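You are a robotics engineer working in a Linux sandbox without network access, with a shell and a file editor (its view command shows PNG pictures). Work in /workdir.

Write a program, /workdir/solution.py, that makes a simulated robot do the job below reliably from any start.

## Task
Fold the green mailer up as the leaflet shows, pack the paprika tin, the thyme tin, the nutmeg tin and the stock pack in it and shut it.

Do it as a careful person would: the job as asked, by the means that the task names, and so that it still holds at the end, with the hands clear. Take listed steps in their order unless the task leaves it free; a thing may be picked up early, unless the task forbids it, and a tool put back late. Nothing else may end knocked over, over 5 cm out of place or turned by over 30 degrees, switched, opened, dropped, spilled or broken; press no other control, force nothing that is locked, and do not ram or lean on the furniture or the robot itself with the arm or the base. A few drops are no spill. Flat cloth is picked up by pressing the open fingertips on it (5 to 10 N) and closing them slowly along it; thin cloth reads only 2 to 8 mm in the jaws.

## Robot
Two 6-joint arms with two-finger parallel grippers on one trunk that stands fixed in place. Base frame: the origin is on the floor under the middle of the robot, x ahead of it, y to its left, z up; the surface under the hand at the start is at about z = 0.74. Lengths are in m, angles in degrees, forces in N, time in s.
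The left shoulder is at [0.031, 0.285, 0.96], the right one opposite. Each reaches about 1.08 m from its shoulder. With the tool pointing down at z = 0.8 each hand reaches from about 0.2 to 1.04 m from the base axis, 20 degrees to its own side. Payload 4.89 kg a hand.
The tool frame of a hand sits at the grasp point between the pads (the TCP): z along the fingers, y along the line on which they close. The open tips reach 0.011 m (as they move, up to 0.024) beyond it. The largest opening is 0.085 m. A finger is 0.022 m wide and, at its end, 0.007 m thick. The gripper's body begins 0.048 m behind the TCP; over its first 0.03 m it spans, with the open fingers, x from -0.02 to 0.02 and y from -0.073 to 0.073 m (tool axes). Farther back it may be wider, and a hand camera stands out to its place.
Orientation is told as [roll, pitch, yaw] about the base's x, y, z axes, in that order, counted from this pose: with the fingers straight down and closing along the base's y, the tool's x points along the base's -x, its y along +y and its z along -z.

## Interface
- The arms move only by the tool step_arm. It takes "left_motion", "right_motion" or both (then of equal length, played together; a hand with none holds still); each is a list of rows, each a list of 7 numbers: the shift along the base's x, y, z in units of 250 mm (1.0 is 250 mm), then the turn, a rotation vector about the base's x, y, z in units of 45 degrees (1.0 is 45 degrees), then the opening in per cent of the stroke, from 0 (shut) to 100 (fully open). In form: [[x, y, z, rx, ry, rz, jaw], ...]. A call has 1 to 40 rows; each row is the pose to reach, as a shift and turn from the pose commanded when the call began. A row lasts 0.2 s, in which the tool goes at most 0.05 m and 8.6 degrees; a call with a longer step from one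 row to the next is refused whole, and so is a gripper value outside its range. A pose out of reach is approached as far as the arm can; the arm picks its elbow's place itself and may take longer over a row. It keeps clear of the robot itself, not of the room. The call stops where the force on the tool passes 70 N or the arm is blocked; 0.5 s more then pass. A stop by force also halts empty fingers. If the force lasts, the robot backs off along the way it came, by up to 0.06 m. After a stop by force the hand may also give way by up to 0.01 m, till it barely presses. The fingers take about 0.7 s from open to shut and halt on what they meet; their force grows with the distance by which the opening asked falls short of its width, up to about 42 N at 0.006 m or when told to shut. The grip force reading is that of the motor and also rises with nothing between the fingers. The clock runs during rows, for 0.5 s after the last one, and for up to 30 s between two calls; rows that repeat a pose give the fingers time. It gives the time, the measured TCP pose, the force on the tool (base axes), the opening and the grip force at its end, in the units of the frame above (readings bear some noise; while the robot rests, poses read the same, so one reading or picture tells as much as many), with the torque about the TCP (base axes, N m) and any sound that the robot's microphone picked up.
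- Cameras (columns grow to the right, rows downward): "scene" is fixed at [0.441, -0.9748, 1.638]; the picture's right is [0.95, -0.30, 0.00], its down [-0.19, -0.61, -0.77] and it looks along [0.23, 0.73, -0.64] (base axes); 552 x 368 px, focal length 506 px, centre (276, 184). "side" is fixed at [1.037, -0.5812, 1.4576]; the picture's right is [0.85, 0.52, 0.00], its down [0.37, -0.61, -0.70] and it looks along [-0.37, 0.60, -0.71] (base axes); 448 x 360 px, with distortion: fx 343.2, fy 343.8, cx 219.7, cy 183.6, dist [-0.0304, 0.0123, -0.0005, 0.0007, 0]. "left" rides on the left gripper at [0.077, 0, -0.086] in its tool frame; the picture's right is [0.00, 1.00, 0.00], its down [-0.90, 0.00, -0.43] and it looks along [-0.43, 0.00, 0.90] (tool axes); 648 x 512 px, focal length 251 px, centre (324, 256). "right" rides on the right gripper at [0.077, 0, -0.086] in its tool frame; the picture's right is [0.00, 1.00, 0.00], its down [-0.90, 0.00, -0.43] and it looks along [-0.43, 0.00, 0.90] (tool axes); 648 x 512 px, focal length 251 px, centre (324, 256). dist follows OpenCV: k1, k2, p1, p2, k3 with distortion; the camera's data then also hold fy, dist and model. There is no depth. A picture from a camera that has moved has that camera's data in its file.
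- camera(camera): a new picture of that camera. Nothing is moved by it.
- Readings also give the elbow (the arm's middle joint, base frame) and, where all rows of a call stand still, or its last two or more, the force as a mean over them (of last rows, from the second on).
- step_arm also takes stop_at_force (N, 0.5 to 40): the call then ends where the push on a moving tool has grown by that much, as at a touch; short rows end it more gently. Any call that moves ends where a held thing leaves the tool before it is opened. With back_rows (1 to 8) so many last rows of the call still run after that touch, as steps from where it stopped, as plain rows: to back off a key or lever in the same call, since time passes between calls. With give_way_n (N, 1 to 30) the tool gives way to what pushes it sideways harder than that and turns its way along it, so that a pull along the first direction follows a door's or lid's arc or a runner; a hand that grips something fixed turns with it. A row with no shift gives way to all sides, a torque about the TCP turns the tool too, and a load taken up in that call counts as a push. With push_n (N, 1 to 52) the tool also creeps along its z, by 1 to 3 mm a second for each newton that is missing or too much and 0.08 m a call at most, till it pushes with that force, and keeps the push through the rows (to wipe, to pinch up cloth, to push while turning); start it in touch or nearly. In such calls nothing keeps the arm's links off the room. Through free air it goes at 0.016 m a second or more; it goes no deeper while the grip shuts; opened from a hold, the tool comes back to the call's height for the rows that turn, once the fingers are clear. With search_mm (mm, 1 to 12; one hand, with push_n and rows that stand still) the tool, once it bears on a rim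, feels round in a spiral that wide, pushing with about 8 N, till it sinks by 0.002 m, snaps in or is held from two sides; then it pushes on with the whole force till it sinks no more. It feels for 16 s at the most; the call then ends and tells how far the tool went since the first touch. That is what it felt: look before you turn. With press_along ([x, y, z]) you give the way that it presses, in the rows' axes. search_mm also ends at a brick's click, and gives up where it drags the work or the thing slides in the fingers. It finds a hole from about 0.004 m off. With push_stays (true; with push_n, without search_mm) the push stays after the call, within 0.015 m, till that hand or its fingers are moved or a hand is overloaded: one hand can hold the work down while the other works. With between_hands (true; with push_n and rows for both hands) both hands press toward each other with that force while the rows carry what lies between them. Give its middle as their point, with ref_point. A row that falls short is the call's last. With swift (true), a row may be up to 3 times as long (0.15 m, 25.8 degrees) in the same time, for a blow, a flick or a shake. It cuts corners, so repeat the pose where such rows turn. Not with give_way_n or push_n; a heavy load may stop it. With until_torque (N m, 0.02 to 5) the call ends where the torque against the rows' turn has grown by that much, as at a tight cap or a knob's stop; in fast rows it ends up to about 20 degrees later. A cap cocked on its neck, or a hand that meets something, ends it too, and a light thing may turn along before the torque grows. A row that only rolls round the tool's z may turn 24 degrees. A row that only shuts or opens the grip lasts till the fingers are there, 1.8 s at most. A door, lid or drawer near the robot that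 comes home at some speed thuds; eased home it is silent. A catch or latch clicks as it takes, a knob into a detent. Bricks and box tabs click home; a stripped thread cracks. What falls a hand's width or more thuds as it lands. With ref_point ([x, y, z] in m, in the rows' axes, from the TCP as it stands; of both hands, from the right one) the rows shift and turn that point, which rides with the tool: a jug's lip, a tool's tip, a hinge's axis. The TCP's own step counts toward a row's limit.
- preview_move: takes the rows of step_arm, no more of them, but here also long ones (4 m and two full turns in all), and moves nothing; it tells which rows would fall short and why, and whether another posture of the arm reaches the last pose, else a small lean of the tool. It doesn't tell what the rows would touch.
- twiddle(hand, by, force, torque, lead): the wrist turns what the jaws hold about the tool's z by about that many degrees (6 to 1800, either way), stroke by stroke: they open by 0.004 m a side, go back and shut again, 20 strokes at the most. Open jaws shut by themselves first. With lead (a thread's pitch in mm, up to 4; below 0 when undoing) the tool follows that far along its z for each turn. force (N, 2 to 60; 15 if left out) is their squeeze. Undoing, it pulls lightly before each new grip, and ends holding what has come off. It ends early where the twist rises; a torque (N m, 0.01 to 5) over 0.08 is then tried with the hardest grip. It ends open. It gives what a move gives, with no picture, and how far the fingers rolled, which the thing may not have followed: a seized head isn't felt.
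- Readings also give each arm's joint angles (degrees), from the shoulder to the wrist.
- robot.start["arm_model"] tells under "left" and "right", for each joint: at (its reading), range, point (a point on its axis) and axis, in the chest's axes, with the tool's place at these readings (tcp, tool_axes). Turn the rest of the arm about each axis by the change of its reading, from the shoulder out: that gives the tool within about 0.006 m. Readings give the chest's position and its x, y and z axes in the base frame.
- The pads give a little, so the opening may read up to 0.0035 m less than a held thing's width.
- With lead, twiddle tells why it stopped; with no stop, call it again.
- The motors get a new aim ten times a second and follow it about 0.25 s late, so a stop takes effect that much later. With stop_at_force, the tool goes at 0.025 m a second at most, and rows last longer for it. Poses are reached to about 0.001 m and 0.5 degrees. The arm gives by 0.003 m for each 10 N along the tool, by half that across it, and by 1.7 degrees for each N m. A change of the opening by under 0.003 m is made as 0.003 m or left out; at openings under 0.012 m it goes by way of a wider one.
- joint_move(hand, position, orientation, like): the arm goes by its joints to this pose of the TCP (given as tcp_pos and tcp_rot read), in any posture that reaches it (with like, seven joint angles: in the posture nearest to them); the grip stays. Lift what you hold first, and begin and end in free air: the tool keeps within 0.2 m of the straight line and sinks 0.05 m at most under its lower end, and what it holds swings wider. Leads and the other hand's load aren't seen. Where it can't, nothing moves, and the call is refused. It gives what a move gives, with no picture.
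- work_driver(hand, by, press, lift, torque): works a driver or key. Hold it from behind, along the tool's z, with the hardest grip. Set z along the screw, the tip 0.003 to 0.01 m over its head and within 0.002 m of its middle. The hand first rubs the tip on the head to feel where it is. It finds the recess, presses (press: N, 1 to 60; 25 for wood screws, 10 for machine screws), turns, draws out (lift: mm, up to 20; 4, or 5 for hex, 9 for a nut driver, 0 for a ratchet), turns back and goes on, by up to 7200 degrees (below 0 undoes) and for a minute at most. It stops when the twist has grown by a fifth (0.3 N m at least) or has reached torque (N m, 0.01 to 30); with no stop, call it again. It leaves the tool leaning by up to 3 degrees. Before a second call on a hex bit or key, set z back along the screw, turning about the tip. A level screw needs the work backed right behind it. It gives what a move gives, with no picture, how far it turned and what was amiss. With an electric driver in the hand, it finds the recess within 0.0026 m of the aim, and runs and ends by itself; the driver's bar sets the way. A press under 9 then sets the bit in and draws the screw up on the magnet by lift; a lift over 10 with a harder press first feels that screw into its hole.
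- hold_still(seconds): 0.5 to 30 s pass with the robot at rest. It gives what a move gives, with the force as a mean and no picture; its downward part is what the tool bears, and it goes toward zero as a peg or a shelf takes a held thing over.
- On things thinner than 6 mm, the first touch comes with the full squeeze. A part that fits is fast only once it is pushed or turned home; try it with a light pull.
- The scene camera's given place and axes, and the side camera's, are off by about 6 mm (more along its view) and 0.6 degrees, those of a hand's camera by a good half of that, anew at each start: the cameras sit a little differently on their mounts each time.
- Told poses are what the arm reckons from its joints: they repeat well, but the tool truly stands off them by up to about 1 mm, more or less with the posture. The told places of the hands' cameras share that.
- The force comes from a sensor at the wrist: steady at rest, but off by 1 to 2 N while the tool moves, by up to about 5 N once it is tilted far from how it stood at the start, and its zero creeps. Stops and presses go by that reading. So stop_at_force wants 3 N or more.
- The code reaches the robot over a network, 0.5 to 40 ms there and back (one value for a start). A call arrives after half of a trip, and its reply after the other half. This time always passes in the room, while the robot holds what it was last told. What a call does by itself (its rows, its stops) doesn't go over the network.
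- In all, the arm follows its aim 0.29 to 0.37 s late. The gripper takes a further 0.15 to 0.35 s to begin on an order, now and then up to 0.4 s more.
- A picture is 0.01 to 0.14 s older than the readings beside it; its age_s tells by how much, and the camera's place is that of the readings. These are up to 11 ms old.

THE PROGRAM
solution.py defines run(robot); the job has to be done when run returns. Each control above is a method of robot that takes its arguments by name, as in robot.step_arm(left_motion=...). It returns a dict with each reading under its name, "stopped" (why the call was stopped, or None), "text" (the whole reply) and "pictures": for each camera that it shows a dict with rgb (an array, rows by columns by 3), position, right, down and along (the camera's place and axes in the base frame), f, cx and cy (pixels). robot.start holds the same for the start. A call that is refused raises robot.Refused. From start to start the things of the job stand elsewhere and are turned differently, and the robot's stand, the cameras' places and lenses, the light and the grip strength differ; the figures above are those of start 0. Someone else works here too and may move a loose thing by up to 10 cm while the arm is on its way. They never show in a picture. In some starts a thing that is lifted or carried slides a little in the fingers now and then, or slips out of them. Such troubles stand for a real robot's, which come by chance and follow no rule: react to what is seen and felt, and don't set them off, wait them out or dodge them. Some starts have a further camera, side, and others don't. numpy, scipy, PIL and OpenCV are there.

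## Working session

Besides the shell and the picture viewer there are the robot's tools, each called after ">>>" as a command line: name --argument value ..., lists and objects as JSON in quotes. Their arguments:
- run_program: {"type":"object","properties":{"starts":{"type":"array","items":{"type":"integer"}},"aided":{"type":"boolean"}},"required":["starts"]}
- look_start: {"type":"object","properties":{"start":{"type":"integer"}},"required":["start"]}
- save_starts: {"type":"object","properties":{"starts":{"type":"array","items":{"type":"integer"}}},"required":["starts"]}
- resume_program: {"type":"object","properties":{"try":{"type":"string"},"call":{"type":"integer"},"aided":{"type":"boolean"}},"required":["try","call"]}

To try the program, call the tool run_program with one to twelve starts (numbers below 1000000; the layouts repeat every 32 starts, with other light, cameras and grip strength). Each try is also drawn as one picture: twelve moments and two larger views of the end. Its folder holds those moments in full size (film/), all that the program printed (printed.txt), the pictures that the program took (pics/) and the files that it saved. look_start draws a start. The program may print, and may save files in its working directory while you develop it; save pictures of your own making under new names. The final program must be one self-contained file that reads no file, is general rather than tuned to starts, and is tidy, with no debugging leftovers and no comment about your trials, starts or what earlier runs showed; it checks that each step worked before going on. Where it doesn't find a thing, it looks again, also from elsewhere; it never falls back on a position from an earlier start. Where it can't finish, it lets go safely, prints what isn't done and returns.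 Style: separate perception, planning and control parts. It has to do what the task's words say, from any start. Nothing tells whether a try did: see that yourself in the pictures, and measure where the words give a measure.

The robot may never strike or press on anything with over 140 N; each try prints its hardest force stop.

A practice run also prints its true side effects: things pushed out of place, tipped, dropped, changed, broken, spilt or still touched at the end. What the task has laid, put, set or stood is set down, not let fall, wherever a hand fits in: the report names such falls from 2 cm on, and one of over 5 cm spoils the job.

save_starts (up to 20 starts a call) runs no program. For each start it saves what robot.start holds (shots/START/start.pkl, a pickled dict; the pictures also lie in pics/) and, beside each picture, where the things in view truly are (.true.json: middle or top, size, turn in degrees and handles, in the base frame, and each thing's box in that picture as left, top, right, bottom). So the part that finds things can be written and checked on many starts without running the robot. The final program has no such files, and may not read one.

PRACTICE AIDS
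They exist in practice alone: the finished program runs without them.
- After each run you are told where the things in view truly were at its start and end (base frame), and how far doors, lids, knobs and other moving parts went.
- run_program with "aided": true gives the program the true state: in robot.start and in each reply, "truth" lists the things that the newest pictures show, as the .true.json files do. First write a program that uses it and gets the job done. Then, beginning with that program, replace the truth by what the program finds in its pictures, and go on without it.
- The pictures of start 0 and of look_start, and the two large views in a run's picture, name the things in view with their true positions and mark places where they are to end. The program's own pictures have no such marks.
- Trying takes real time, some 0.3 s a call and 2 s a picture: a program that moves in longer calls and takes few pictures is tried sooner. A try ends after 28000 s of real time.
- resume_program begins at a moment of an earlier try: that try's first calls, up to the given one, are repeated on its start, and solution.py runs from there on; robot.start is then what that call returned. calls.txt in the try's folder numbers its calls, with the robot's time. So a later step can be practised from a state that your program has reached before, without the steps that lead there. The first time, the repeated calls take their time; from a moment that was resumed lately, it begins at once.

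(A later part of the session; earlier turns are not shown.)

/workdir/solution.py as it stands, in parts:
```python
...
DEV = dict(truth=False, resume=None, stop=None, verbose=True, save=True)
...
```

```bash
cd /workdir; tail -n +10 $(ls -d runs/* | tail -1)/log.txt
```

```text
#435 shut_lid t819 l(-0,-26,111)F(-1,-1,3)w55 M(-0,7,0.5) L=49 T=78 TIP in-14.8 z100 (L49 T78)
#436 shut_lid t821 l(-0,-23,105)F(1,-2,5)w50 M(-0,7,0.5) T=89 TIP in-9.0 z88 (L51 T89)
   stopped #437 stopped in row 3 (left hand): the held thing left the tool; the commanded pose is now the measured one
#438 shut_lid t824 l(0,-20,97)F(1,-3,4)w45 M(-0,7,0.5) L=59 T=98 TIP in-3.0 z71 (L59 T98)
#439 shut_lid t825 l(1,-22,90)F(0,-4,6)w46 M(-0,7,0.5) L=64 TIP in-3.7 z61 (L64 T98)
#440 shut_lid t827 l(1,-23,87)F(-0,1,13)w47 M(-0,7,0.5) TIP in-3.9 z59 (L65 T97)
#441 shut_lid t829 l(1,-24,87)F(-1,5,19)w48 M(-0,7,0.5) FW=87 T=95 TIP in-3.9 z59 (L64 T95)
#442 shut_lid t831 l(-0,-46,80)F(1,3,3)w85 M(-0,7,0.7) FW=89 L=73 T=59 TIP in-33.3 z56 (L73 T59)
#444 shut_lid t834 r(209,-39,150)F(1,2,-0)w85 M(-0,7,0.6) TIP in-33.9 z53 (L74 T59)
#445 shut_lid t835 l(0,-45,67)F(0,-1,3)w85 M(-0,7,0.6) L=82 TIP in-31.6 z31 (L82 T59)
#446 shut_lid t838 l(0,-45,203)F(0,0,-0)w85 M(-0,6,0.3) L=46
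LOOK #449 ag 0.94 at(14,648,5.6) err(0.7,0.5,-0.1) L=46/46 T=58/59 LIW=92/86
#450 holding t846 r(97,-39,74)F(1,2,0)w0 M(-1,-0,0.1)
#451 holding t848 r(96,-39,64)F(1,2,1)w0 M(-1,-0,0.1)
#452 press t848 r(96,-39,62)F(1,-1,12)w0 M(-1,-0,0.1)
#453 shut_lid t853 l(0,31,153)F(1,0,1)w85 M(-1,-0,0.2)
#454 shut_lid t856 l(0,-44,141)F(-0,0,2)w85 M(-1,-0,0.2)
#455 shut_lid t857 l(0,-33,133)F(-0,0,2)w66 M(-1,-0,0.2)
#456 shut_lid t859 l(-0,-33,127)F(0,0,1)w62 M(-1,-0,0.2)
#457 shut_lid t861 l(-0,-30,120)F(0,-1,1)w59 M(-1,-0,0.2) T=68
#458 shut_lid t863 l(-0,-26,112)F(-0,-2,2)w54 M(-1,-0,0.2) L=49 T=85 TIP in-8.2 z98 (L49 T85)
#459 shut_lid t864 l(-0,-23,105)F(-0,-4,4)w49 M(-1,-0,0.1) L=52 T=97 TIP in0.5 z87 (L52 T97)
   stopped #460 stopped in row 3 (left hand): the held thing left the tool; the commanded pose is now the measured one
#461 shut_lid t867 l(-0,-20,96)F(-0,-5,3)w46 M(-1,1,-0.1) BW=88 L=59 T=108 TIP in8.4 z71 (L59 T108)
#462 shut_lid t868 l(0,-22,90)F(-2,-5,6)w47 M(-1,1,0.1) L=63 TIP in8.3 z64 (L63 T108)
#463 shut_lid t870 l(0,-24,84)F(-1,-3,6)w47 M(-1,1,-0.3) L=68 TIP in6.6 z54 (L68 T107)
#464 shut_lid t872 l(0,-27,79)F(-1,-2,5)w47 M(-1,1,-0.3) L=71 T=103 TIP in2.7 z46 (L71 T103)
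#465 shut_lid t874 l(0,-45,80)F(1,3,3)w85 M(-1,1,0.1) BW=90 TIP in-0.0 z44 (L71 T101)
#467 shut_lid t877 r(208,-42,151)F(1,2,-0)w85 M(-1,-0,-0.4) TIP in-0.1 z43 (L72 T101)
#468 shut_lid t878 l(1,-44,68)F(0,-0,4)w85 M(-1,-0,-0.4) L=81 T=97 TIP in0.1 z24 (L81 T97)
#469 shut_lid t881 l(1,-44,203)F(0,0,0)w85 M(-1,-0,-0.3) TIP in0.1 z24 (L81 T97)
LOOK #472 ag 0.88 at(14,648,5.3) err(1.0,0.5,0.1) L=80/81 T=93/97 LIW=92/86
#473 press_lid t891 l(-0,-45,95)F(-0,0,1)w0 M(-1,-1,-0.0) TIP in0.1 z24 (L81 T97)
#474 press_lid t894 l(0,-46,61)F(1,1,3)w0 M(-1,-1,-0.0) L=89 T=90 TIP in0.1 z7 (L89 T90)
#476 press_lid t897 l(0,-45,120)F(0,1,0)w0 M(-1,-1,-0.0) TIP in0.1 z7 (L89 T90)
LOOK #479 ag 0.84 at(14,648,5.5) err(1.0,0.4,0.3) L=85/89 T=88/90 LIW=92/86
END #479 t900 wall 203
```

```bash
cd /workdir; ./build; awk 'length>120' solution.py | wc -l; grep -c "DEV\|pickle\|open(" solution.py; python3 -m pyflakes solution.py 2>&1 | head; cp solution.py keep/solution067.py; cp -r src keep/src067; ls runs | sed 's/.*start//' | sort -n | uniq | tr '\n' ' '
```

```text
0
0
python3.13: No module named pyflakes
0 1 4 5 15 26 30 32 35 40 43 44 47 48 50 51 52 54 60 66 70 71 73 74 77 78 81 84 87 101 108 117 120 121 122 123 125 126 127 129 132 228 232 235 239 240 244 246 252 256 259 275 290 322 323 325 326 327 329 330 333 334 337 343 356 
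```

>>> run_program --starts '[417,428,434,437,439,440,441,442,443,445,446,447]'

```text
start 417: the program ran to its end; ended at 774 s after 438 calls; force stops 0; side effects: none; picture: runs/067_start417/film.png
truly, at the start (base frame, m): green mailer middle [0.731, -0.042, 0.741], turned -88.0 degrees; paprika tin middle [0.719, 0.277, 0.75], turned 165.0 degrees; green mailer inside top [0.735, -0.042, 0.743], turned -88.0 degrees; thyme tin middle [0.839, 0.236, 0.75], turned -32.0 degrees; nutmeg tin middle [0.852, -0.417, 0.75], turned 97.0 degrees; stock pack middle [0.741, -0.332, 0.749], turned -59.0 degrees; green mailer right front ear middle [0.648, -0.17, 0.741], turned to -0.0 degrees (shut 90.0, open 0.0); green mailer right wall top middle [0.736, -0.206, 0.741], turned to 0.0 degrees (shut 90.0, open 0.0); green mailer right inner wall middle [0.736, -0.238, 0.741], turned to 0.0 degrees (shut 90.0, open 0.0); green mailer left inner wall middle [0.726, 0.155, 0.741], turned to 0.0 degrees (shut 90.0, open 0.0); green mailer right outer wall middle [0.735, -0.174, 0.741], turned to -0.0 degrees (shut 90.0, open 0.0); green mailer left wall top middle [0.727, 0.123, 0.741], turned to 0.0 degrees (shut 90.0, open 0.0); green mailer front wall middle [0.643, -0.044, 0.741], turned to 0.0 degrees (shut 90.0, open 0.0); green mailer left front ear middle [0.641, 0.082, 0.741], turned to -0.0 degrees (shut 90.0, open 0.0); green mailer left outer wall middle [0.728, 0.091, 0.741], turned to -0.0 degrees (shut 90.0, open 0.0); green mailer right back ear middle [0.821, -0.165, 0.741], turned to 0.0 degrees (shut 90.0, open 0.0)
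truly, at the end (base frame, m): green mailer middle [0.698, -0.013, 0.741], turned -85.0 degrees; paprika tin middle [0.717, 0.046, 0.753], turned 173.0 degrees; green mailer inside top [0.702, -0.012, 0.743], turned -85.0 degrees; thyme tin middle [0.689, -0.069, 0.753], turned -21.0 degrees; nutmeg tin middle [0.68, 0.0, 0.753], turned 103.0 degrees; stock pack middle [0.732, -0.03, 0.752], turned -84.0 degrees; green mailer right wall top middle [0.707, -0.112, 0.799], turned to 91.9 degrees (shut 90.0, open 0.0); green mailer left wall top middle [0.689, 0.087, 0.799], turned to 93.7 degrees (shut 90.0, open 0.0); green mailer right front ear middle [0.674, -0.115, 0.77], turned to 89.5 degrees (shut 90.0, open 0.0); green mailer right outer wall middle [0.708, -0.116, 0.771], turned to 89.5 degrees (shut 90.0, open 0.0); green mailer left outer wall middle [0.688, 0.09, 0.771], turned to 89.5 degrees (shut 90.0, open 0.0); green mailer right lid wing middle [0.706, -0.103, 0.778], turned to 93.5 degrees (shut 90.0, open 0.0); green mailer right inner wall middle [0.707, -0.109, 0.771], turned to 87.4 degrees (shut 90.0, open 0.0); green mailer left lid wing middle [0.689, 0.078, 0.778], turned to 93.2 degrees (shut 90.0, open 0.0); green mailer left inner wall middle [0.689, 0.083, 0.771], turned to 85.6 degrees (shut 90.0, open 0.0); green mailer left front ear middle [0.656, 0.084, 0.77], turned to 89.5 degrees (shut 90.0, open 0.0)
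truly, parts that move: green mailer right front ear turns from 90 (shut) to 0 (open) degrees: -0 at the start, -47.1 to 153.5 on the way, 89.5 at the end; green mailer right wall top turns from 90 (shut) to 0 (open) degrees: 0 at the start, 0 to 97.6 on the way, 91.9 at the end; green mailer right inner wall turns from 90 (shut) to 0 (open) degrees: 0 at the start, 0 to 100.6 on the way, 87.4 at the end; green mailer left inner wall turns from 90 (shut) to 0 (open) degrees: 0 at the start, 0 to 109.5 on the way, 85.6 at the end; green mailer right outer wall turns from 90 (shut) to 0 (open) degrees: -0 at the start, -0 to 91.4 on the way, 89.5 at the end; green mailer left wall top turns from 90 (shut) to 0 (open) degrees: 0 at the start, 0 to 99.4 on the way, 93.7 at the end; green mailer front wall turns from 90 (shut) to 0 (open) degrees: 0 at the start, -3.6 to 151.6 on the way, 89.2 at the end; green mailer left front ear turns from 90 (shut) to 0 (open) degrees: -0 at the start, -47.1 to 152.3 on the way, 89.5 at the end
The mailer is folded, packed and shut.

start 428: the program ran to its end; ended at 769 s after 434 calls; force stops 0; side effects: none; picture: runs/067_start428/film.png
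truly, at the start (base frame, m): green mailer middle [0.672, 0.103, 0.741], turned 4.0 degrees; paprika tin middle [0.698, 0.46, 0.75], turned 98.0 degrees; green mailer inside top [0.672, 0.107, 0.743], turned 4.0 degrees; thyme tin middle [0.555, 0.469, 0.75], turned -172.0 degrees; nutmeg tin middle [0.697, -0.096, 0.75], turned 103.0 degrees; stock pack middle [0.618, -0.099, 0.749], turned -64.0 degrees; green mailer tuck flap middle [0.656, 0.359, 0.741], turned to -0.0 degrees (shut 90.0, open 0.0); green mailer front wall middle [0.678, 0.015, 0.741], turned to 0.0 degrees (shut 90.0, open 0.0); green mailer left front ear middle [0.552, 0.008, 0.741], turned to -0.0 degrees (shut 90.0, open 0.0); green mailer lid middle [0.661, 0.277, 0.741], turned to -0.0 degrees (shut 90.0, open 0.0); green mailer left lid wing middle [0.548, 0.271, 0.741], turned to 0.0 degrees (shut 90.0, open 0.0); green mailer right front ear middle [0.804, 0.024, 0.741], turned to -0.0 degrees (shut 90.0, open 0.0); green mailer right lid wing middle [0.774, 0.285, 0.741], turned to 0.0 degrees (shut 90.0, open 0.0); green mailer left outer wall middle [0.54, 0.094, 0.741], turned to -0.0 degrees (shut 90.0, open 0.0); green mailer left wall top middle [0.508, 0.092, 0.741], turned to -0.0 degrees (shut 90.0, open 0.0); green mailer back wall middle [0.667, 0.191, 0.741], turned to -0.0 degrees (shut 90.0, open 0.0)
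truly, at the end (base frame, m): green mailer middle [0.64, -0.014, 0.741], turned -85.0 degrees; paprika tin middle [0.659, 0.044, 0.753], turned 103.0 degrees; green mailer inside top [0.644, -0.013, 0.743], turned -85.0 degrees; thyme tin middle [0.63, -0.071, 0.753], turned -165.0 degrees; nutmeg tin middle [0.622, -0.002, 0.753], turned 107.0 degrees; stock pack middle [0.676, -0.032, 0.752], turned -84.0 degrees; green mailer right wall top middle [0.649, -0.113, 0.8], turned to 87.0 degrees (shut 90.0, open 0.0); green mailer left wall top middle [0.631, 0.086, 0.799], turned to 93.7 degrees (shut 90.0, open 0.0); green mailer right front ear middle [0.616, -0.116, 0.77], turned to 89.5 degrees (shut 90.0, open 0.0); green mailer right outer wall middle [0.649, -0.117, 0.771], turned to 89.5 degrees (shut 90.0, open 0.0); green mailer left outer wall middle [0.631, 0.089, 0.771], turned to 89.5 degrees (shut 90.0, open 0.0); green mailer right lid wing middle [0.647, -0.104, 0.778], turned to 94.5 degrees (shut 90.0, open 0.0); green mailer right inner wall middle [0.649, -0.11, 0.771], turned to 92.3 degrees (shut 90.0, open 0.0); green mailer left lid wing middle [0.631, 0.077, 0.778], turned to 93.8 degrees (shut 90.0, open 0.0); green mailer left inner wall middle [0.631, 0.082, 0.771], turned to 85.6 degrees (shut 90.0, open 0.0); green mailer left front ear middle [0.598, 0.083, 0.77], turned to 89.5 degrees (shut 90.0, open 0.0)
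truly, parts that move: green mailer tuck flap turns from 90 (shut) to 0 (open) degrees: -0 at the start, -0 to 113.3 on the way, 90.7 at the end; green mailer front wall turns from 90 (shut) to 0 (open) degrees: 0 at the start, -3.4 to 151.7 on the way, 89.2 at the end; green mailer left front ear turns from 90 (shut) to 0 (open) degrees: -0 at the start, -47.6 to 154.6 on the way, 89.5 at the end; green mailer lid turns from 90 (shut) to 0 (open) degrees: -0 at the start, -0.6 to 88.9 on the way, 88.9 at the end; green mailer left lid wing turns from 90 (shut) to 0 (open) degrees: 0 at the start, 0 to 159.4 on the way, 93.8 at the end; green mailer right front ear turns from 90 (shut) to 0 (open) degrees: -0 at the start, -47.6 to 152.5 on the way, 89.5 at the end; green mailer right lid wing turns from 90 (shut) to 0 (open) degrees: 0 at the start, 0 to 161.1 on the way, 94.5 at the end; green mailer left outer wall turns from 90 (shut) to 0 (open) degrees: -0 at the start, -0.1 to 90.4 on the way, 89.5 at the end
The mailer is folded, packed and shut.

start 434: the program ran to its end; ended at 786 s after 454 calls; force stops 0; side effects: none; picture: runs/067_start434/film.png
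truly, at the start (base frame, m): green mailer middle [0.639, -0.094, 0.741], turned -111.0 degrees; paprika tin middle [0.527, 0.168, 0.75], turned 165.0 degrees; green mailer inside top [0.643, -0.096, 0.743], turned -111.0 degrees; thyme tin middle [0.728, 0.283, 0.75], turned 7.0 degrees; nutmeg tin middle [0.692, -0.376, 0.75], turned -46.0 degrees; stock pack middle [0.523, -0.368, 0.749], turned -113.0 degrees; green mailer left front ear middle [0.605, 0.055, 0.741], turned to -0.0 degrees (shut 90.0, open 0.0); green mailer left wall top middle [0.7, 0.059, 0.741], turned to 0.0 degrees (shut 90.0, open 0.0); green mailer left inner wall middle [0.711, 0.089, 0.741], turned to 0.0 degrees (shut 90.0, open 0.0); green mailer left outer wall middle [0.688, 0.029, 0.741], turned to -0.0 degrees (shut 90.0, open 0.0); green mailer front wall middle [0.558, -0.062, 0.741], turned to 0.0 degrees (shut 90.0, open 0.0); green mailer right inner wall middle [0.568, -0.278, 0.741], turned to 0.0 degrees (shut 90.0, open 0.0); green mailer right back ear middle [0.674, -0.243, 0.741], turned to 0.0 degrees (shut 90.0, open 0.0); green mailer right wall top middle [0.579, -0.248, 0.741], turned to 0.0 degrees (shut 90.0, open 0.0); green mailer right outer wall middle [0.591, -0.218, 0.741], turned to -0.0 degrees (shut 90.0, open 0.0); green mailer right lid wing middle [0.762, -0.264, 0.741], turned to 0.0 degrees (shut 90.0, open 0.0)
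truly, at the end (base frame, m): green mailer middle [0.64, -0.014, 0.741], turned -86.0 degrees; paprika tin middle [0.662, 0.046, 0.753], turned 169.0 degrees; green mailer inside top [0.644, -0.013, 0.743], turned -86.0 degrees; thyme tin middle [0.628, -0.068, 0.753], turned 14.0 degrees; nutmeg tin middle [0.623, 0.0, 0.753], turned -41.0 degrees; stock pack middle [0.675, -0.031, 0.752], turned -85.0 degrees; green mailer right wall top middle [0.648, -0.114, 0.799], turned to 93.8 degrees (shut 90.0, open 0.0); green mailer left wall top middle [0.633, 0.086, 0.8], turned to 81.3 degrees (shut 90.0, open 0.0); green mailer right front ear middle [0.615, -0.116, 0.77], turned to 89.5 degrees (shut 90.0, open 0.0); green mailer right outer wall middle [0.649, -0.117, 0.771], turned to 89.5 degrees (shut 90.0, open 0.0); green mailer right lid wing middle [0.647, -0.104, 0.778], turned to 94.6 degrees (shut 90.0, open 0.0); green mailer right inner wall middle [0.648, -0.11, 0.771], turned to 85.5 degrees (shut 90.0, open 0.0); green mailer left outer wall middle [0.632, 0.09, 0.771], turned to 89.6 degrees (shut 90.0, open 0.0); green mailer left inner wall middle [0.633, 0.082, 0.772], turned to 98.0 degrees (shut 90.0, open 0.0); green mailer left lid wing middle [0.633, 0.077, 0.778], turned to 94.0 degrees (shut 90.0, open 0.0); green mailer left front ear middle [0.6, 0.084, 0.77], turned to 89.5 degrees (shut 90.0, open 0.0)
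truly, parts that move: green mailer left front ear turns from 90 (shut) to 0 (open) degrees: -0 at the start, -49.2 to 154.3 on the way, 89.5 at the end; green mailer left wall top turns from 90 (shut) to 0 (open) degrees: 0 at the start, 0 to 99.5 on the way, 81.3 at the end; green mailer left inner wall turns from 90 (shut) to 0 (open) degrees: 0 at the start, 0 to 109.2 on the way, 98 at the end; green mailer left outer wall turns from 90 (shut) to 0 (open) degrees: -0 at the start, -0.1 to 90.4 on the way, 89.6 at the end; green mailer front wall turns from 90 (shut) to 0 (open) degrees: 0 at the start, -3.2 to 152.2 on the way, 89.2 at the end; green mailer right inner wall turns from 90 (shut) to 0 (open) degrees: 0 at the start, -0.1 to 110.4 on the way, 85.5 at the end; green mailer right back ear turns from 90 (shut) to 0 (open) degrees: 0 at the start, -44.2 to 151.2 on the way, 89.5 at the end; green mailer right wall top turns from 90 (shut) to 0 (open) degrees: 0 at the start, 0 to 99.2 on the way, 93.8 at the end
The mailer is folded, packed and shut.

start 437: the program ran to its end; ended at 796 s after 431 calls; force stops 0; side effects: none; picture: runs/067_start437/film.png
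truly, at the start (base frame, m): green mailer middle [0.677, 0.004, 0.741], turned -98.0 degrees; paprika tin middle [0.828, 0.245, 0.75], turned 111.0 degrees; green mailer inside top [0.681, 0.003, 0.743], turned -98.0 degrees; thyme tin middle [0.681, 0.337, 0.75], turned -35.0 degrees; nutmeg tin middle [0.65, -0.311, 0.75], turned -119.0 degrees; stock pack middle [0.779, -0.274, 0.749], turned 49.0 degrees; green mailer right inner wall middle [0.648, -0.191, 0.741], turned to 0.0 degrees (shut 90.0, open 0.0); green mailer right wall top middle [0.653, -0.159, 0.741], turned to 0.0 degrees (shut 90.0, open 0.0); green mailer left front ear middle [0.609, 0.141, 0.741], turned to -0.0 degrees (shut 90.0, open 0.0); green mailer right outer wall middle [0.657, -0.127, 0.741], turned to -0.0 degrees (shut 90.0, open 0.0); green mailer right back ear middle [0.744, -0.133, 0.741], turned to 0.0 degrees (shut 90.0, open 0.0); green mailer left inner wall middle [0.706, 0.198, 0.741], turned to 0.0 degrees (shut 90.0, open 0.0); green mailer left wall top middle [0.701, 0.167, 0.741], turned to 0.0 degrees (shut 90.0, open 0.0); green mailer right front ear middle [0.573, -0.108, 0.741], turned to -0.0 degrees (shut 90.0, open 0.0); green mailer left outer wall middle [0.696, 0.135, 0.741], turned to -0.0 degrees (shut 90.0, open 0.0); green mailer right lid wing middle [0.834, -0.134, 0.741], turned to 0.0 degrees (shut 90.0, open 0.0)
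truly, at the end (base frame, m): green mailer middle [0.649, -0.014, 0.741], turned -85.0 degrees; paprika tin middle [0.668, 0.043, 0.753], turned 117.0 degrees; green mailer inside top [0.653, -0.014, 0.743], turned -85.0 degrees; thyme tin middle [0.637, -0.072, 0.753], turned -30.0 degrees; nutmeg tin middle [0.632, -0.003, 0.753], turned -114.0 degrees; stock pack middle [0.684, -0.033, 0.752], turned 95.0 degrees; green mailer right wall top middle [0.658, -0.114, 0.8], turned to 90.4 degrees (shut 90.0, open 0.0); green mailer left wall top middle [0.64, 0.085, 0.799], turned to 94.0 degrees (shut 90.0, open 0.0); green mailer right front ear middle [0.624, -0.117, 0.77], turned to 89.5 degrees (shut 90.0, open 0.0); green mailer right outer wall middle [0.658, -0.117, 0.771], turned to 89.5 degrees (shut 90.0, open 0.0); green mailer left outer wall middle [0.639, 0.089, 0.771], turned to 89.5 degrees (shut 90.0, open 0.0); green mailer right lid wing middle [0.656, -0.105, 0.778], turned to 93.4 degrees (shut 90.0, open 0.0); green mailer right inner wall middle [0.657, -0.11, 0.771], turned to 88.9 degrees (shut 90.0, open 0.0); green mailer left lid wing middle [0.64, 0.076, 0.778], turned to 93.7 degrees (shut 90.0, open 0.0); green mailer left inner wall middle [0.64, 0.082, 0.771], turned to 85.3 degrees (shut 90.0, open 0.0); green mailer left front ear middle [0.607, 0.082, 0.77], turned to 89.5 degrees (shut 90.0, open 0.0)
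truly, parts that move: green mailer right inner wall turns from 90 (shut) to 0 (open) degrees: 0 at the start, -0.1 to 109.1 on the way, 88.9 at the end; green mailer right wall top turns from 90 (shut) to 0 (open) degrees: 0 at the start, 0 to 98.7 on the way, 90.4 at the end; green mailer left front ear turns from 90 (shut) to 0 (open) degrees: -0 at the start, -32.7 to 153.2 on the way, 89.5 at the end; green mailer right outer wall turns from 90 (shut) to 0 (open) degrees: -0 at the start, -0 to 90.6 on the way, 89.5 at the end; green mailer right back ear turns from 90 (shut) to 0 (open) degrees: 0 at the start, -37.3 to 151.6 on the way, 89.5 at the end; green mailer left inner wall turns from 90 (shut) to 0 (open) degrees: 0 at the start, 0 to 104.4 on the way, 85.3 at the end; green mailer left wall top turns from 90 (shut) to 0 (open) degrees: 0 at the start, 0 to 99.5 on the way, 94 at the end; green mailer right front ear turns from 90 (shut) to 0 (open) degrees: -0 at the start, -32.7 to 151.9 on the way, 89.5 at the end
The mailer is folded, packed and shut.

start 439: the program ran to its end; ended at 795 s after 427 calls; force stops 0; side effects: none; picture: runs/067_start439/film.png
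truly, at the start (base frame, m): green mailer middle [0.738, 0.135, 0.741], turned -69.0 degrees; paprika tin middle [0.63, 0.438, 0.75], turned 107.0 degrees; green mailer inside top [0.741, 0.136, 0.743], turned -69.0 degrees; thyme tin middle [0.596, 0.348, 0.75], turned -169.0 degrees; nutmeg tin middle [0.784, -0.256, 0.75], turned 37.0 degrees; stock pack middle [0.843, -0.163, 0.749], turned -139.0 degrees; green mailer left front ear middle [0.612, 0.221, 0.741], turned to -0.0 degrees (shut 90.0, open 0.0); green mailer left inner wall middle [0.667, 0.318, 0.741], turned to 0.0 degrees (shut 90.0, open 0.0); green mailer left wall top middle [0.679, 0.288, 0.741], turned to 0.0 degrees (shut 90.0, open 0.0); green mailer left outer wall middle [0.69, 0.258, 0.741], turned to -0.0 degrees (shut 90.0, open 0.0); green mailer right front ear middle [0.702, -0.014, 0.741], turned to -0.0 degrees (shut 90.0, open 0.0); green mailer left back ear middle [0.773, 0.283, 0.741], turned to 0.0 degrees (shut 90.0, open 0.0); green mailer front wall middle [0.656, 0.103, 0.741], turned to 0.0 degrees (shut 90.0, open 0.0); green mailer right outer wall middle [0.785, 0.011, 0.741], turned to -0.0 degrees (shut 90.0, open 0.0); green mailer right wall top middle [0.797, -0.019, 0.741], turned to 0.0 degrees (shut 90.0, open 0.0); green mailer right inner wall middle [0.808, -0.049, 0.741], turned to 0.0 degrees (shut 90.0, open 0.0)
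truly, at the end (base frame, m): green mailer middle [0.647, -0.013, 0.741], turned -85.0 degrees; paprika tin middle [0.668, 0.045, 0.753], turned 115.0 degrees; thyme tin middle [0.636, -0.07, 0.753], turned -165.0 degrees; nutmeg tin middle [0.629, 0.001, 0.753], turned 43.0 degrees; stock pack middle [0.682, -0.03, 0.752], turned -84.0 degrees; green mailer right wall top middle [0.656, -0.113, 0.799], turned to 93.8 degrees (shut 90.0, open 0.0); green mailer left wall top middle [0.639, 0.087, 0.799], turned to 93.7 degrees (shut 90.0, open 0.0); green mailer right outer wall middle [0.656, -0.116, 0.771], turned to 89.5 degrees (shut 90.0, open 0.0); green mailer right lid wing middle [0.654, -0.103, 0.778], turned to 93.9 degrees (shut 90.0, open 0.0); green mailer left outer wall middle [0.638, 0.09, 0.771], turned to 89.5 degrees (shut 90.0, open 0.0); green mailer right inner wall middle [0.656, -0.109, 0.771], turned to 85.5 degrees (shut 90.0, open 0.0); green mailer left lid wing middle [0.639, 0.077, 0.778], turned to 93.3 degrees (shut 90.0, open 0.0); green mailer left inner wall middle [0.639, 0.083, 0.771], turned to 85.6 degrees (shut 90.0, open 0.0); green mailer left front ear middle [0.605, 0.084, 0.77], turned to 89.5 degrees (shut 90.0, open 0.0); green mailer left back ear middle [0.671, 0.089, 0.769], turned to 89.5 degrees (shut 90.0, open 0.0); green mailer right back ear middle [0.688, -0.11, 0.769], turned to 89.5 degrees (shut 90.0, open 0.0)
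truly, parts that move: green mailer left front ear turns from 90 (shut) to 0 (open) degrees: -0 at the start, -46.8 to 154.4 on the way, 89.5 at the end; green mailer left inner wall turns from 90 (shut) to 0 (open) degrees: 0 at the start, 0 to 110.2 on the way, 85.6 at the end; green mailer left wall top turns from 90 (shut) to 0 (open) degrees: 0 at the start, 0 to 99.5 on the way, 93.7 at the end; green mailer left outer wall turns from 90 (shut) to 0 (open) degrees: -0 at the start, -0.1 to 90.4 on the way, 89.5 at the end; green mailer right front ear turns from 90 (shut) to 0 (open) degrees: -0 at the start, -46.8 to 153.7 on the way, 89.5 at the end; green mailer left back ear turns from 90 (shut) to 0 (open) degrees: 0 at the start, -41.7 to 148.9 on the way, 89.5 at the end; green mailer front wall turns from 90 (shut) to 0 (open) degrees: 0 at the start, -3.3 to 151.5 on the way, 89.2 at the end; green mailer right outer wall turns from 90 (shut) to 0 (open) degrees: -0 at the start, -0 to 90.5 on the way, 89.5 at the end
The mailer is folded, packed and shut.

start 440: the program ran to its end; ended at 801 s after 442 calls; force stops 0; side effects: none; picture: runs/067_start440/film.png
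truly, at the start (base frame, m): green mailer middle [0.712, -0.012, 0.741], turned -44.0 degrees; paprika tin middle [0.68, 0.285, 0.75], turned -154.0 degrees; green mailer inside top [0.715, -0.009, 0.743], turned -44.0 degrees; thyme tin middle [0.586, 0.322, 0.75], turned 114.0 degrees; nutmeg tin middle [0.823, -0.255, 0.75], turned 165.0 degrees; stock pack middle [0.829, -0.346, 0.749], turned 118.0 degrees; green mailer right front ear middle [0.744, -0.162, 0.741], turned to -0.0 degrees (shut 90.0, open 0.0); green mailer front wall middle [0.652, -0.076, 0.741], turned to 0.0 degrees (shut 90.0, open 0.0); green mailer left inner wall middle [0.57, 0.123, 0.741], turned to 0.0 degrees (shut 90.0, open 0.0); green mailer right outer wall middle [0.808, -0.104, 0.741], turned to -0.0 degrees (shut 90.0, open 0.0); green mailer right wall top middle [0.831, -0.126, 0.741], turned to 0.0 degrees (shut 90.0, open 0.0); green mailer right inner wall middle [0.855, -0.148, 0.741], turned to 0.0 degrees (shut 90.0, open 0.0); green mailer left wall top middle [0.593, 0.101, 0.741], turned to 0.0 degrees (shut 90.0, open 0.0); green mailer left outer wall middle [0.616, 0.079, 0.741], turned to -0.0 degrees (shut 90.0, open 0.0); green mailer left back ear middle [0.681, 0.137, 0.741], turned to 0.0 degrees (shut 90.0, open 0.0); green mailer left front ear middle [0.561, 0.012, 0.741], turned to -0.0 degrees (shut 90.0, open 0.0)
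truly, at the end (base frame, m): green mailer middle [0.641, -0.013, 0.741], turned -85.0 degrees; paprika tin middle [0.659, 0.047, 0.753], turned -149.0 degrees; green mailer inside top [0.645, -0.013, 0.743], turned -85.0 degrees; thyme tin middle [0.631, -0.071, 0.753], turned 123.0 degrees; nutmeg tin middle [0.624, -0.001, 0.753], turned 172.0 degrees; stock pack middle [0.677, -0.031, 0.752], turned 96.0 degrees; green mailer right wall top middle [0.65, -0.113, 0.8], turned to 87.6 degrees (shut 90.0, open 0.0); green mailer left wall top middle [0.632, 0.087, 0.799], turned to 93.4 degrees (shut 90.0, open 0.0); green mailer right front ear middle [0.617, -0.116, 0.77], turned to 89.5 degrees (shut 90.0, open 0.0); green mailer right outer wall middle [0.65, -0.116, 0.771], turned to 89.5 degrees (shut 90.0, open 0.0); green mailer left outer wall middle [0.631, 0.09, 0.771], turned to 89.5 degrees (shut 90.0, open 0.0); green mailer right lid wing middle [0.648, -0.104, 0.778], turned to 93.4 degrees (shut 90.0, open 0.0); green mailer right inner wall middle [0.649, -0.109, 0.771], turned to 91.7 degrees (shut 90.0, open 0.0); green mailer left lid wing middle [0.632, 0.077, 0.778], turned to 93.1 degrees (shut 90.0, open 0.0); green mailer left inner wall middle [0.632, 0.083, 0.771], turned to 85.8 degrees (shut 90.0, open 0.0); green mailer left front ear middle [0.599, 0.083, 0.77], turned to 89.5 degrees (shut 90.0, open 0.0)
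truly, parts that move: green mailer right front ear turns from 90 (shut) to 0 (open) degrees: -0 at the start, -45.6 to 153.4 on the way, 89.5 at the end; green mailer front wall turns from 90 (shut) to 0 (open) degrees: 0 at the start, -3.2 to 151.2 on the way, 89.2 at the end; green mailer left inner wall turns from 90 (shut) to 0 (open) degrees: 0 at the start, 0 to 109.1 on the way, 85.8 at the end; green mailer right outer wall turns from 90 (shut) to 0 (open) degrees: -0 at the start, -0 to 90.5 on the way, 89.5 at the end; green mailer right wall top turns from 90 (shut) to 0 (open) degrees: 0 at the start, 0 to 99.1 on the way, 87.6 at the end; green mailer right inner wall turns from 90 (shut) to 0 (open) degrees: 0 at the start, 0 to 109.3 on the way, 91.7 at the end; green mailer left wall top turns from 90 (shut) to 0 (open) degrees: 0 at the start, 0 to 99.6 on the way, 93.4 at the end; green mailer left outer wall turns from 90 (shut) to 0 (open) degrees: -0 at the start, -0.1 to 90.4 on the way, 89.5 at the end
The mailer is folded, packed and shut.

start 441: the program ran to its end; ended at 788 s after 450 calls; force stops 0; side effects: none; picture: runs/067_start441/film.png
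truly, at the start (base frame, m): green mailer middle [0.698, 0.113, 0.741], turned -114.0 degrees; paprika tin middle [0.624, 0.322, 0.75], turned -74.0 degrees; green mailer inside top [0.702, 0.111, 0.743], turned -114.0 degrees; thyme tin middle [0.715, 0.474, 0.75], turned 24.0 degrees; nutmeg tin middle [0.736, -0.162, 0.75], turned -67.0 degrees; stock pack middle [0.86, -0.179, 0.749], turned 56.0 degrees; green mailer left front ear middle [0.67, 0.263, 0.741], turned to -0.0 degrees (shut 90.0, open 0.0); green mailer front wall middle [0.618, 0.148, 0.741], turned to 0.0 degrees (shut 90.0, open 0.0); green mailer right inner wall middle [0.619, -0.067, 0.741], turned to 0.0 degrees (shut 90.0, open 0.0); green mailer right wall top middle [0.632, -0.038, 0.741], turned to 0.0 degrees (shut 90.0, open 0.0); green mailer right back ear middle [0.727, -0.037, 0.741], turned to 0.0 degrees (shut 90.0, open 0.0); green mailer right lid wing middle [0.813, -0.062, 0.741], turned to 0.0 degrees (shut 90.0, open 0.0); green mailer right outer wall middle [0.645, -0.008, 0.741], turned to -0.0 degrees (shut 90.0, open 0.0); green mailer left outer wall middle [0.752, 0.234, 0.741], turned to -0.0 degrees (shut 90.0, open 0.0); green mailer left wall top middle [0.765, 0.264, 0.741], turned to 0.0 degrees (shut 90.0, open 0.0); green mailer left inner wall middle [0.777, 0.293, 0.741], turned to 0.0 degrees (shut 90.0, open 0.0)
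truly, at the end (base frame, m): green mailer middle [0.648, -0.012, 0.741], turned -85.0 degrees; paprika tin middle [0.667, 0.046, 0.753], turned -71.0 degrees; green mailer inside top [0.652, -0.011, 0.743], turned -85.0 degrees; thyme tin middle [0.637, -0.07, 0.753], turned 32.0 degrees; nutmeg tin middle [0.63, -0.001, 0.753], turned -47.0 degrees; green mailer right wall top middle [0.657, -0.112, 0.8], turned to 82.3 degrees (shut 90.0, open 0.0); green mailer left wall top middle [0.639, 0.088, 0.799], turned to 93.8 degrees (shut 90.0, open 0.0); green mailer right front ear middle [0.624, -0.115, 0.77], turned to 89.5 degrees (shut 90.0, open 0.0); green mailer right outer wall middle [0.657, -0.115, 0.771], turned to 89.6 degrees (shut 90.0, open 0.0); green mailer left outer wall middle [0.638, 0.091, 0.771], turned to 89.5 degrees (shut 90.0, open 0.0); green mailer right lid wing middle [0.655, -0.102, 0.778], turned to 92.9 degrees (shut 90.0, open 0.0); green mailer right inner wall middle [0.656, -0.108, 0.772], turned to 96.9 degrees (shut 90.0, open 0.0); green mailer left lid wing middle [0.639, 0.078, 0.778], turned to 93.8 degrees (shut 90.0, open 0.0); green mailer left inner wall middle [0.639, 0.084, 0.771], turned to 85.5 degrees (shut 90.0, open 0.0); green mailer left front ear middle [0.605, 0.085, 0.77], turned to 89.5 degrees (shut 90.0, open 0.0); green mailer left back ear middle [0.671, 0.091, 0.769], turned to 89.5 degrees (shut 90.0, open 0.0)
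truly, parts that move: green mailer left front ear turns from 90 (shut) to 0 (open) degrees: -0 at the start, -48.1 to 152.7 on the way, 89.5 at the end; green mailer front wall turns from 90 (shut) to 0 (open) degrees: 0 at the start, -3.3 to 151.8 on the way, 89.2 at the end; green mailer right inner wall turns from 90 (shut) to 0 (open) degrees: 0 at the start, 0 to 109.5 on the way, 96.9 at the end; green mailer right wall top turns from 90 (shut) to 0 (open) degrees: 0 at the start, 0 to 98.9 on the way, 82.3 at the end; green mailer right back ear turns from 90 (shut) to 0 (open) degrees: 0 at the start, -40.1 to 150.7 on the way, 89.5 at the end; green mailer right lid wing turns from 90 (shut) to 0 (open) degrees: 0 at the start, 0 to 158.1 on the way, 92.9 at the end; green mailer right outer wall turns from 90 (shut) to 0 (open) degrees: -0 at the start, -0 to 90.5 on the way, 89.6 at the end; green mailer left outer wall turns from 90 (shut) to 0 (open) degrees: -0 at the start, -0.1 to 90.4 on the way, 89.5 at the end
A thing slipped out of the fingers and is looked for again.
The mailer is folded, packed and shut.

start 442: the program ran to its end; ended at 765 s after 423 calls; force stops 0; side effects: none; picture: runs/067_start442/film.png
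truly, at the start (base frame, m): green mailer middle [0.677, -0.031, 0.741], turned -89.0 degrees; paprika tin middle [0.725, 0.327, 0.75], turned 27.0 degrees; green mailer inside top [0.681, -0.031, 0.743], turned -89.0 degrees; thyme tin middle [0.554, 0.154, 0.75], turned 4.0 degrees; nutmeg tin middle [0.627, -0.347, 0.75], turned -33.0 degrees; stock pack middle [0.586, -0.257, 0.749], turned 14.0 degrees; green mailer left inner wall middle [0.674, 0.165, 0.741], turned to 0.0 degrees (shut 90.0, open 0.0); green mailer left wall top middle [0.674, 0.134, 0.741], turned to 0.0 degrees (shut 90.0, open 0.0); green mailer right inner wall middle [0.681, -0.228, 0.741], turned to 0.0 degrees (shut 90.0, open 0.0); green mailer left outer wall middle [0.675, 0.101, 0.741], turned to -0.0 degrees (shut 90.0, open 0.0); green mailer right wall top middle [0.68, -0.196, 0.741], turned to 0.0 degrees (shut 90.0, open 0.0); green mailer left front ear middle [0.588, 0.093, 0.741], turned to -0.0 degrees (shut 90.0, open 0.0); green mailer right front ear middle [0.593, -0.159, 0.741], turned to -0.0 degrees (shut 90.0, open 0.0); green mailer right outer wall middle [0.679, -0.164, 0.741], turned to -0.0 degrees (shut 90.0, open 0.0); green mailer left back ear middle [0.762, 0.096, 0.741], turned to 0.0 degrees (shut 90.0, open 0.0); green mailer right back ear middle [0.766, -0.156, 0.741], turned to 0.0 degrees (shut 90.0, open 0.0)
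truly, at the end (base frame, m): green mailer middle [0.641, -0.013, 0.741], turned -85.0 degrees; paprika tin middle [0.66, 0.045, 0.753], turned 29.0 degrees; green mailer inside top [0.645, -0.013, 0.743], turned -85.0 degrees; thyme tin middle [0.63, -0.07, 0.753], turned 15.0 degrees; nutmeg tin middle [0.623, 0.0, 0.753], turned -27.0 degrees; stock pack middle [0.676, -0.031, 0.752], turned 95.0 degrees; green mailer right wall top middle [0.65, -0.113, 0.8], turned to 87.3 degrees (shut 90.0, open 0.0); green mailer left wall top middle [0.632, 0.087, 0.799], turned to 93.8 degrees (shut 90.0, open 0.0); green mailer right front ear middle [0.617, -0.116, 0.77], turned to 89.5 degrees (shut 90.0, open 0.0); green mailer right outer wall middle [0.65, -0.116, 0.771], turned to 89.5 degrees (shut 90.0, open 0.0); green mailer left outer wall middle [0.632, 0.09, 0.771], turned to 89.5 degrees (shut 90.0, open 0.0); green mailer right lid wing middle [0.649, -0.103, 0.778], turned to 95.6 degrees (shut 90.0, open 0.0); green mailer right inner wall middle [0.649, -0.109, 0.771], turned to 92.0 degrees (shut 90.0, open 0.0); green mailer left lid wing middle [0.633, 0.077, 0.778], turned to 93.5 degrees (shut 90.0, open 0.0); green mailer left inner wall middle [0.633, 0.083, 0.771], turned to 85.5 degrees (shut 90.0, open 0.0); green mailer left front ear middle [0.599, 0.084, 0.77], turned to 89.5 degrees (shut 90.0, open 0.0)
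truly, parts that move: green mailer left inner wall turns from 90 (shut) to 0 (open) degrees: 0 at the start, 0 to 100.9 on the way, 85.5 at the end; green mailer left wall top turns from 90 (shut) to 0 (open) degrees: 0 at the start, 0 to 99.6 on the way, 93.8 at the end; green mailer right inner wall turns from 90 (shut) to 0 (open) degrees: 0 at the start, 0 to 109.8 on the way, 92 at the end; green mailer left outer wall turns from 90 (shut) to 0 (open) degrees: -0 at the start, -0.1 to 90.4 on the way, 89.5 at the end; green mailer right wall top turns from 90 (shut) to 0 (open) degrees: 0 at the start, 0 to 99.1 on the way, 87.3 at the end; green mailer left front ear turns from 90 (shut) to 0 (open) degrees: -0 at the start, -50.2 to 152.3 on the way, 89.5 at the end; green mailer right front ear turns from 90 (shut) to 0 (open) degrees: -0 at the start, -50.2 to 152.9 on the way, 89.5 at the end; green mailer right outer wall turns from 90 (shut) to 0 (open) degrees: -0 at the start, -0 to 90.5 on the way, 89.5 at the end
The mailer is folded, packed and shut.

start 443: the program ran to its end; ended at 809 s after 451 calls; force stops 0; side effects: none; picture: runs/067_start443/film.png
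truly, at the start (base frame, m): green mailer middle [0.692, -0.056, 0.741], turned -122.0 degrees; paprika tin middle [0.691, 0.349, 0.75], turned -130.0 degrees; green mailer inside top [0.695, -0.059, 0.743], turned -122.0 degrees; thyme tin middle [0.723, 0.206, 0.75], turned -155.0 degrees; nutmeg tin middle [0.684, -0.345, 0.75], turned -128.0 degrees; stock pack middle [0.728, -0.432, 0.749], turned 176.0 degrees; green mailer left front ear middle [0.686, 0.096, 0.741], turned to -0.0 degrees (shut 90.0, open 0.0); green mailer left inner wall middle [0.797, 0.11, 0.741], turned to 0.0 degrees (shut 90.0, open 0.0); green mailer right inner wall middle [0.586, -0.223, 0.741], turned to 0.0 degrees (shut 90.0, open 0.0); green mailer left wall top middle [0.78, 0.083, 0.741], turned to 0.0 degrees (shut 90.0, open 0.0); green mailer right wall top middle [0.603, -0.196, 0.741], turned to 0.0 degrees (shut 90.0, open 0.0); green mailer left outer wall middle [0.763, 0.055, 0.741], turned to -0.0 degrees (shut 90.0, open 0.0); green mailer right outer wall middle [0.621, -0.168, 0.741], turned to -0.0 degrees (shut 90.0, open 0.0); green mailer right back ear middle [0.697, -0.209, 0.741], turned to 0.0 degrees (shut 90.0, open 0.0); green mailer front wall middle [0.618, -0.009, 0.741], turned to 0.0 degrees (shut 90.0, open 0.0); green mailer right front ear middle [0.551, -0.116, 0.741], turned to -0.0 degrees (shut 90.0, open 0.0)
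truly, at the end (base frame, m): green mailer middle [0.64, -0.013, 0.741], turned -84.0 degrees; paprika tin middle [0.66, 0.045, 0.753], turned -128.0 degrees; green mailer inside top [0.644, -0.012, 0.743], turned -84.0 degrees; thyme tin middle [0.628, -0.072, 0.753], turned -148.0 degrees; nutmeg tin middle [0.623, -0.002, 0.753], turned -123.0 degrees; stock pack middle [0.677, -0.031, 0.752], turned 95.0 degrees; green mailer right wall top middle [0.649, -0.112, 0.8], turned to 85.9 degrees (shut 90.0, open 0.0); green mailer left wall top middle [0.63, 0.087, 0.799], turned to 93.9 degrees (shut 90.0, open 0.0); green mailer right front ear middle [0.616, -0.116, 0.77], turned to 89.5 degrees (shut 90.0, open 0.0); green mailer right outer wall middle [0.65, -0.116, 0.771], turned to 89.5 degrees (shut 90.0, open 0.0); green mailer left outer wall middle [0.63, 0.09, 0.771], turned to 89.5 degrees (shut 90.0, open 0.0); green mailer right lid wing middle [0.648, -0.103, 0.778], turned to 93.5 degrees (shut 90.0, open 0.0); green mailer right inner wall middle [0.649, -0.109, 0.771], turned to 93.4 degrees (shut 90.0, open 0.0); green mailer left lid wing middle [0.63, 0.077, 0.778], turned to 93.6 degrees (shut 90.0, open 0.0); green mailer left inner wall middle [0.63, 0.083, 0.771], turned to 85.4 degrees (shut 90.0, open 0.0); green mailer left front ear middle [0.597, 0.084, 0.77], turned to 89.5 degrees (shut 90.0, open 0.0)
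truly, parts that move: green mailer left front ear turns from 90 (shut) to 0 (open) degrees: -0 at the start, -48.3 to 152.9 on the way, 89.5 at the end; green mailer left inner wall turns from 90 (shut) to 0 (open) degrees: 0 at the start, 0 to 99.6 on the way, 85.4 at the end; green mailer right inner wall turns from 90 (shut) to 0 (open) degrees: 0 at the start, 0 to 110.1 on the way, 93.4 at the end; green mailer left wall top turns from 90 (shut) to 0 (open) degrees: 0 at the start, 0 to 99.5 on the way, 93.9 at the end; green mailer right wall top turns from 90 (shut) to 0 (open) degrees: 0 at the start, 0 to 99.1 on the way, 85.9 at the end; green mailer left outer wall turns from 90 (shut) to 0 (open) degrees: -0 at the start, -0.1 to 90.4 on the way, 89.5 at the end; green mailer right outer wall turns from 90 (shut) to 0 (open) degrees: -0 at the start, -0 to 90.5 on the way, 89.5 at the end; green mailer right back ear turns from 90 (shut) to 0 (open) degrees: 0 at the start, -41.2 to 149.9 on the way, 89.5 at the end
A thing slipped out of the fingers and is looked for again.
A thing slipped out of the fingers and is looked for again.
The mailer is folded, packed and shut.

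start 445: the program ran to its end; ended at 764 s after 435 calls; force stops 0; side effects: none; picture: runs/067_start445/film.png
truly, at the start (base frame, m): green mailer middle [0.718, -0.006, 0.741], turned -94.0 degrees; paprika tin middle [0.683, 0.317, 0.75], turned -47.0 degrees; green mailer inside top [0.722, -0.006, 0.743], turned -94.0 degrees; thyme tin middle [0.849, 0.228, 0.75], turned -98.0 degrees; nutmeg tin middle [0.87, -0.291, 0.75], turned 50.0 degrees; stock pack middle [0.725, -0.318, 0.749], turned 93.0 degrees; green mailer right inner wall middle [0.703, -0.202, 0.741], turned to 0.0 degrees (shut 90.0, open 0.0); green mailer right wall top middle [0.705, -0.17, 0.741], turned to 0.0 degrees (shut 90.0, open 0.0); green mailer right front ear middle [0.622, -0.125, 0.741], turned to -0.0 degrees (shut 90.0, open 0.0); green mailer left front ear middle [0.642, 0.126, 0.741], turned to -0.0 degrees (shut 90.0, open 0.0); green mailer right outer wall middle [0.708, -0.138, 0.741], turned to -0.0 degrees (shut 90.0, open 0.0); green mailer left inner wall middle [0.734, 0.19, 0.741], turned to 0.0 degrees (shut 90.0, open 0.0); green mailer left wall top middle [0.731, 0.158, 0.741], turned to 0.0 degrees (shut 90.0, open 0.0); green mailer left outer wall middle [0.729, 0.126, 0.741], turned to -0.0 degrees (shut 90.0, open 0.0); green mailer front wall middle [0.631, 0.001, 0.741], turned to 0.0 degrees (shut 90.0, open 0.0); green mailer right back ear middle [0.795, -0.138, 0.741], turned to 0.0 degrees (shut 90.0, open 0.0)
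truly, at the end (base frame, m): green mailer middle [0.647, -0.013, 0.741], turned -85.0 degrees; paprika tin middle [0.666, 0.046, 0.753], turned -42.0 degrees; thyme tin middle [0.635, -0.069, 0.753], turned -93.0 degrees; nutmeg tin middle [0.629, -0.001, 0.753], turned 54.0 degrees; green mailer right wall top middle [0.656, -0.113, 0.8], turned to 89.9 degrees (shut 90.0, open 0.0); green mailer left wall top middle [0.638, 0.087, 0.799], turned to 91.5 degrees (shut 90.0, open 0.0); green mailer right front ear middle [0.623, -0.115, 0.77], turned to 89.5 degrees (shut 90.0, open 0.0); green mailer right outer wall middle [0.656, -0.116, 0.771], turned to 89.5 degrees (shut 90.0, open 0.0); green mailer right lid wing middle [0.654, -0.103, 0.778], turned to 93.6 degrees (shut 90.0, open 0.0); green mailer left outer wall middle [0.638, 0.09, 0.771], turned to 89.5 degrees (shut 90.0, open 0.0); green mailer right inner wall middle [0.656, -0.109, 0.771], turned to 89.4 degrees (shut 90.0, open 0.0); green mailer left lid wing middle [0.638, 0.078, 0.778], turned to 93.0 degrees (shut 90.0, open 0.0); green mailer left inner wall middle [0.639, 0.083, 0.771], turned to 87.7 degrees (shut 90.0, open 0.0); green mailer left front ear middle [0.605, 0.084, 0.77], turned to 89.5 degrees (shut 90.0, open 0.0); green mailer left back ear middle [0.67, 0.09, 0.769], turned to 89.5 degrees (shut 90.0, open 0.0); green mailer lid middle [0.647, -0.013, 0.799], turned to 89.0 degrees (shut 90.0, open 0.0)
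truly, parts that move: green mailer right inner wall turns from 90 (shut) to 0 (open) degrees: 0 at the start, 0 to 109.3 on the way, 89.4 at the end; green mailer right wall top turns from 90 (shut) to 0 (open) degrees: 0 at the start, 0 to 99.1 on the way, 89.9 at the end; green mailer right front ear turns from 90 (shut) to 0 (open) degrees: -0 at the start, -46.6 to 153.2 on the way, 89.5 at the end; green mailer left front ear turns from 90 (shut) to 0 (open) degrees: -0 at the start, -46.6 to 152.1 on the way, 89.5 at the end; green mailer right outer wall turns from 90 (shut) to 0 (open) degrees: -0 at the start, -0 to 90.5 on the way, 89.5 at the end; green mailer left inner wall turns from 90 (shut) to 0 (open) degrees: 0 at the start, 0 to 109.2 on the way, 87.7 at the end; green mailer left wall top turns from 90 (shut) to 0 (open) degrees: 0 at the start, 0 to 99.6 on the way, 91.5 at the end; green mailer left outer wall turns from 90 (shut) to 0 (open) degrees: -0 at the start, -0.1 to 90.4 on the way, 89.5 at the end
The mailer is folded, packed and shut.

start 446: the program ran to its end; ended at 739 s after 408 calls; force stops 0; side effects: none; picture: runs/067_start446/film.png
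truly, at the start (base frame, m): green mailer middle [0.737, 0.07, 0.741], turned -87.0 degrees; paprika tin middle [0.69, 0.374, 0.75], turned 116.0 degrees; green mailer inside top [0.741, 0.07, 0.743], turned -87.0 degrees; thyme tin middle [0.881, 0.311, 0.75], turned -131.0 degrees; nutmeg tin middle [0.9, -0.347, 0.75], turned 127.0 degrees; stock pack middle [0.641, -0.396, 0.749], turned -160.0 degrees; green mailer left inner wall middle [0.725, 0.267, 0.741], turned to 0.0 degrees (shut 90.0, open 0.0); green mailer left front ear middle [0.643, 0.191, 0.741], turned to -0.0 degrees (shut 90.0, open 0.0); green mailer left wall top middle [0.727, 0.235, 0.741], turned to 0.0 degrees (shut 90.0, open 0.0); green mailer left outer wall middle [0.729, 0.203, 0.741], turned to -0.0 degrees (shut 90.0, open 0.0); green mailer right front ear middle [0.658, -0.061, 0.741], turned to -0.0 degrees (shut 90.0, open 0.0); green mailer right inner wall middle [0.749, -0.126, 0.741], turned to 0.0 degrees (shut 90.0, open 0.0); green mailer right wall top middle [0.747, -0.094, 0.741], turned to 0.0 degrees (shut 90.0, open 0.0); green mailer right outer wall middle [0.745, -0.062, 0.741], turned to -0.0 degrees (shut 90.0, open 0.0); green mailer left back ear middle [0.816, 0.201, 0.741], turned to 0.0 degrees (shut 90.0, open 0.0); green mailer front wall middle [0.65, 0.065, 0.741], turned to 0.0 degrees (shut 90.0, open 0.0)
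truly, at the end (base frame, m): green mailer middle [0.648, -0.012, 0.742], turned -85.0 degrees; paprika tin middle [0.667, 0.045, 0.753], turned 120.0 degrees; green mailer inside top [0.652, -0.012, 0.743], turned -85.0 degrees; thyme tin middle [0.634, -0.07, 0.753], turned -130.0 degrees; nutmeg tin middle [0.632, -0.001, 0.753], turned 132.0 degrees; stock pack middle [0.684, -0.031, 0.753], turned -85.0 degrees; green mailer right wall top middle [0.657, -0.112, 0.799], turned to 90.9 degrees (shut 90.0, open 0.0); green mailer left wall top middle [0.639, 0.087, 0.799], turned to 94.8 degrees (shut 90.0, open 0.0); green mailer right front ear middle [0.624, -0.115, 0.77], turned to 89.5 degrees (shut 90.0, open 0.0); green mailer right outer wall middle [0.657, -0.116, 0.771], turned to 89.5 degrees (shut 90.0, open 0.0); green mailer left outer wall middle [0.639, 0.091, 0.771], turned to 89.5 degrees (shut 90.0, open 0.0); green mailer right lid wing middle [0.655, -0.103, 0.778], turned to 93.1 degrees (shut 90.0, open 0.0); green mailer right inner wall middle [0.656, -0.108, 0.771], turned to 88.4 degrees (shut 90.0, open 0.0); green mailer left lid wing middle [0.64, 0.078, 0.778], turned to 94.1 degrees (shut 90.0, open 0.0); green mailer left inner wall middle [0.64, 0.084, 0.77], turned to 84.5 degrees (shut 90.0, open 0.0); green mailer left front ear middle [0.606, 0.084, 0.77], turned to 89.5 degrees (shut 90.0, open 0.0)
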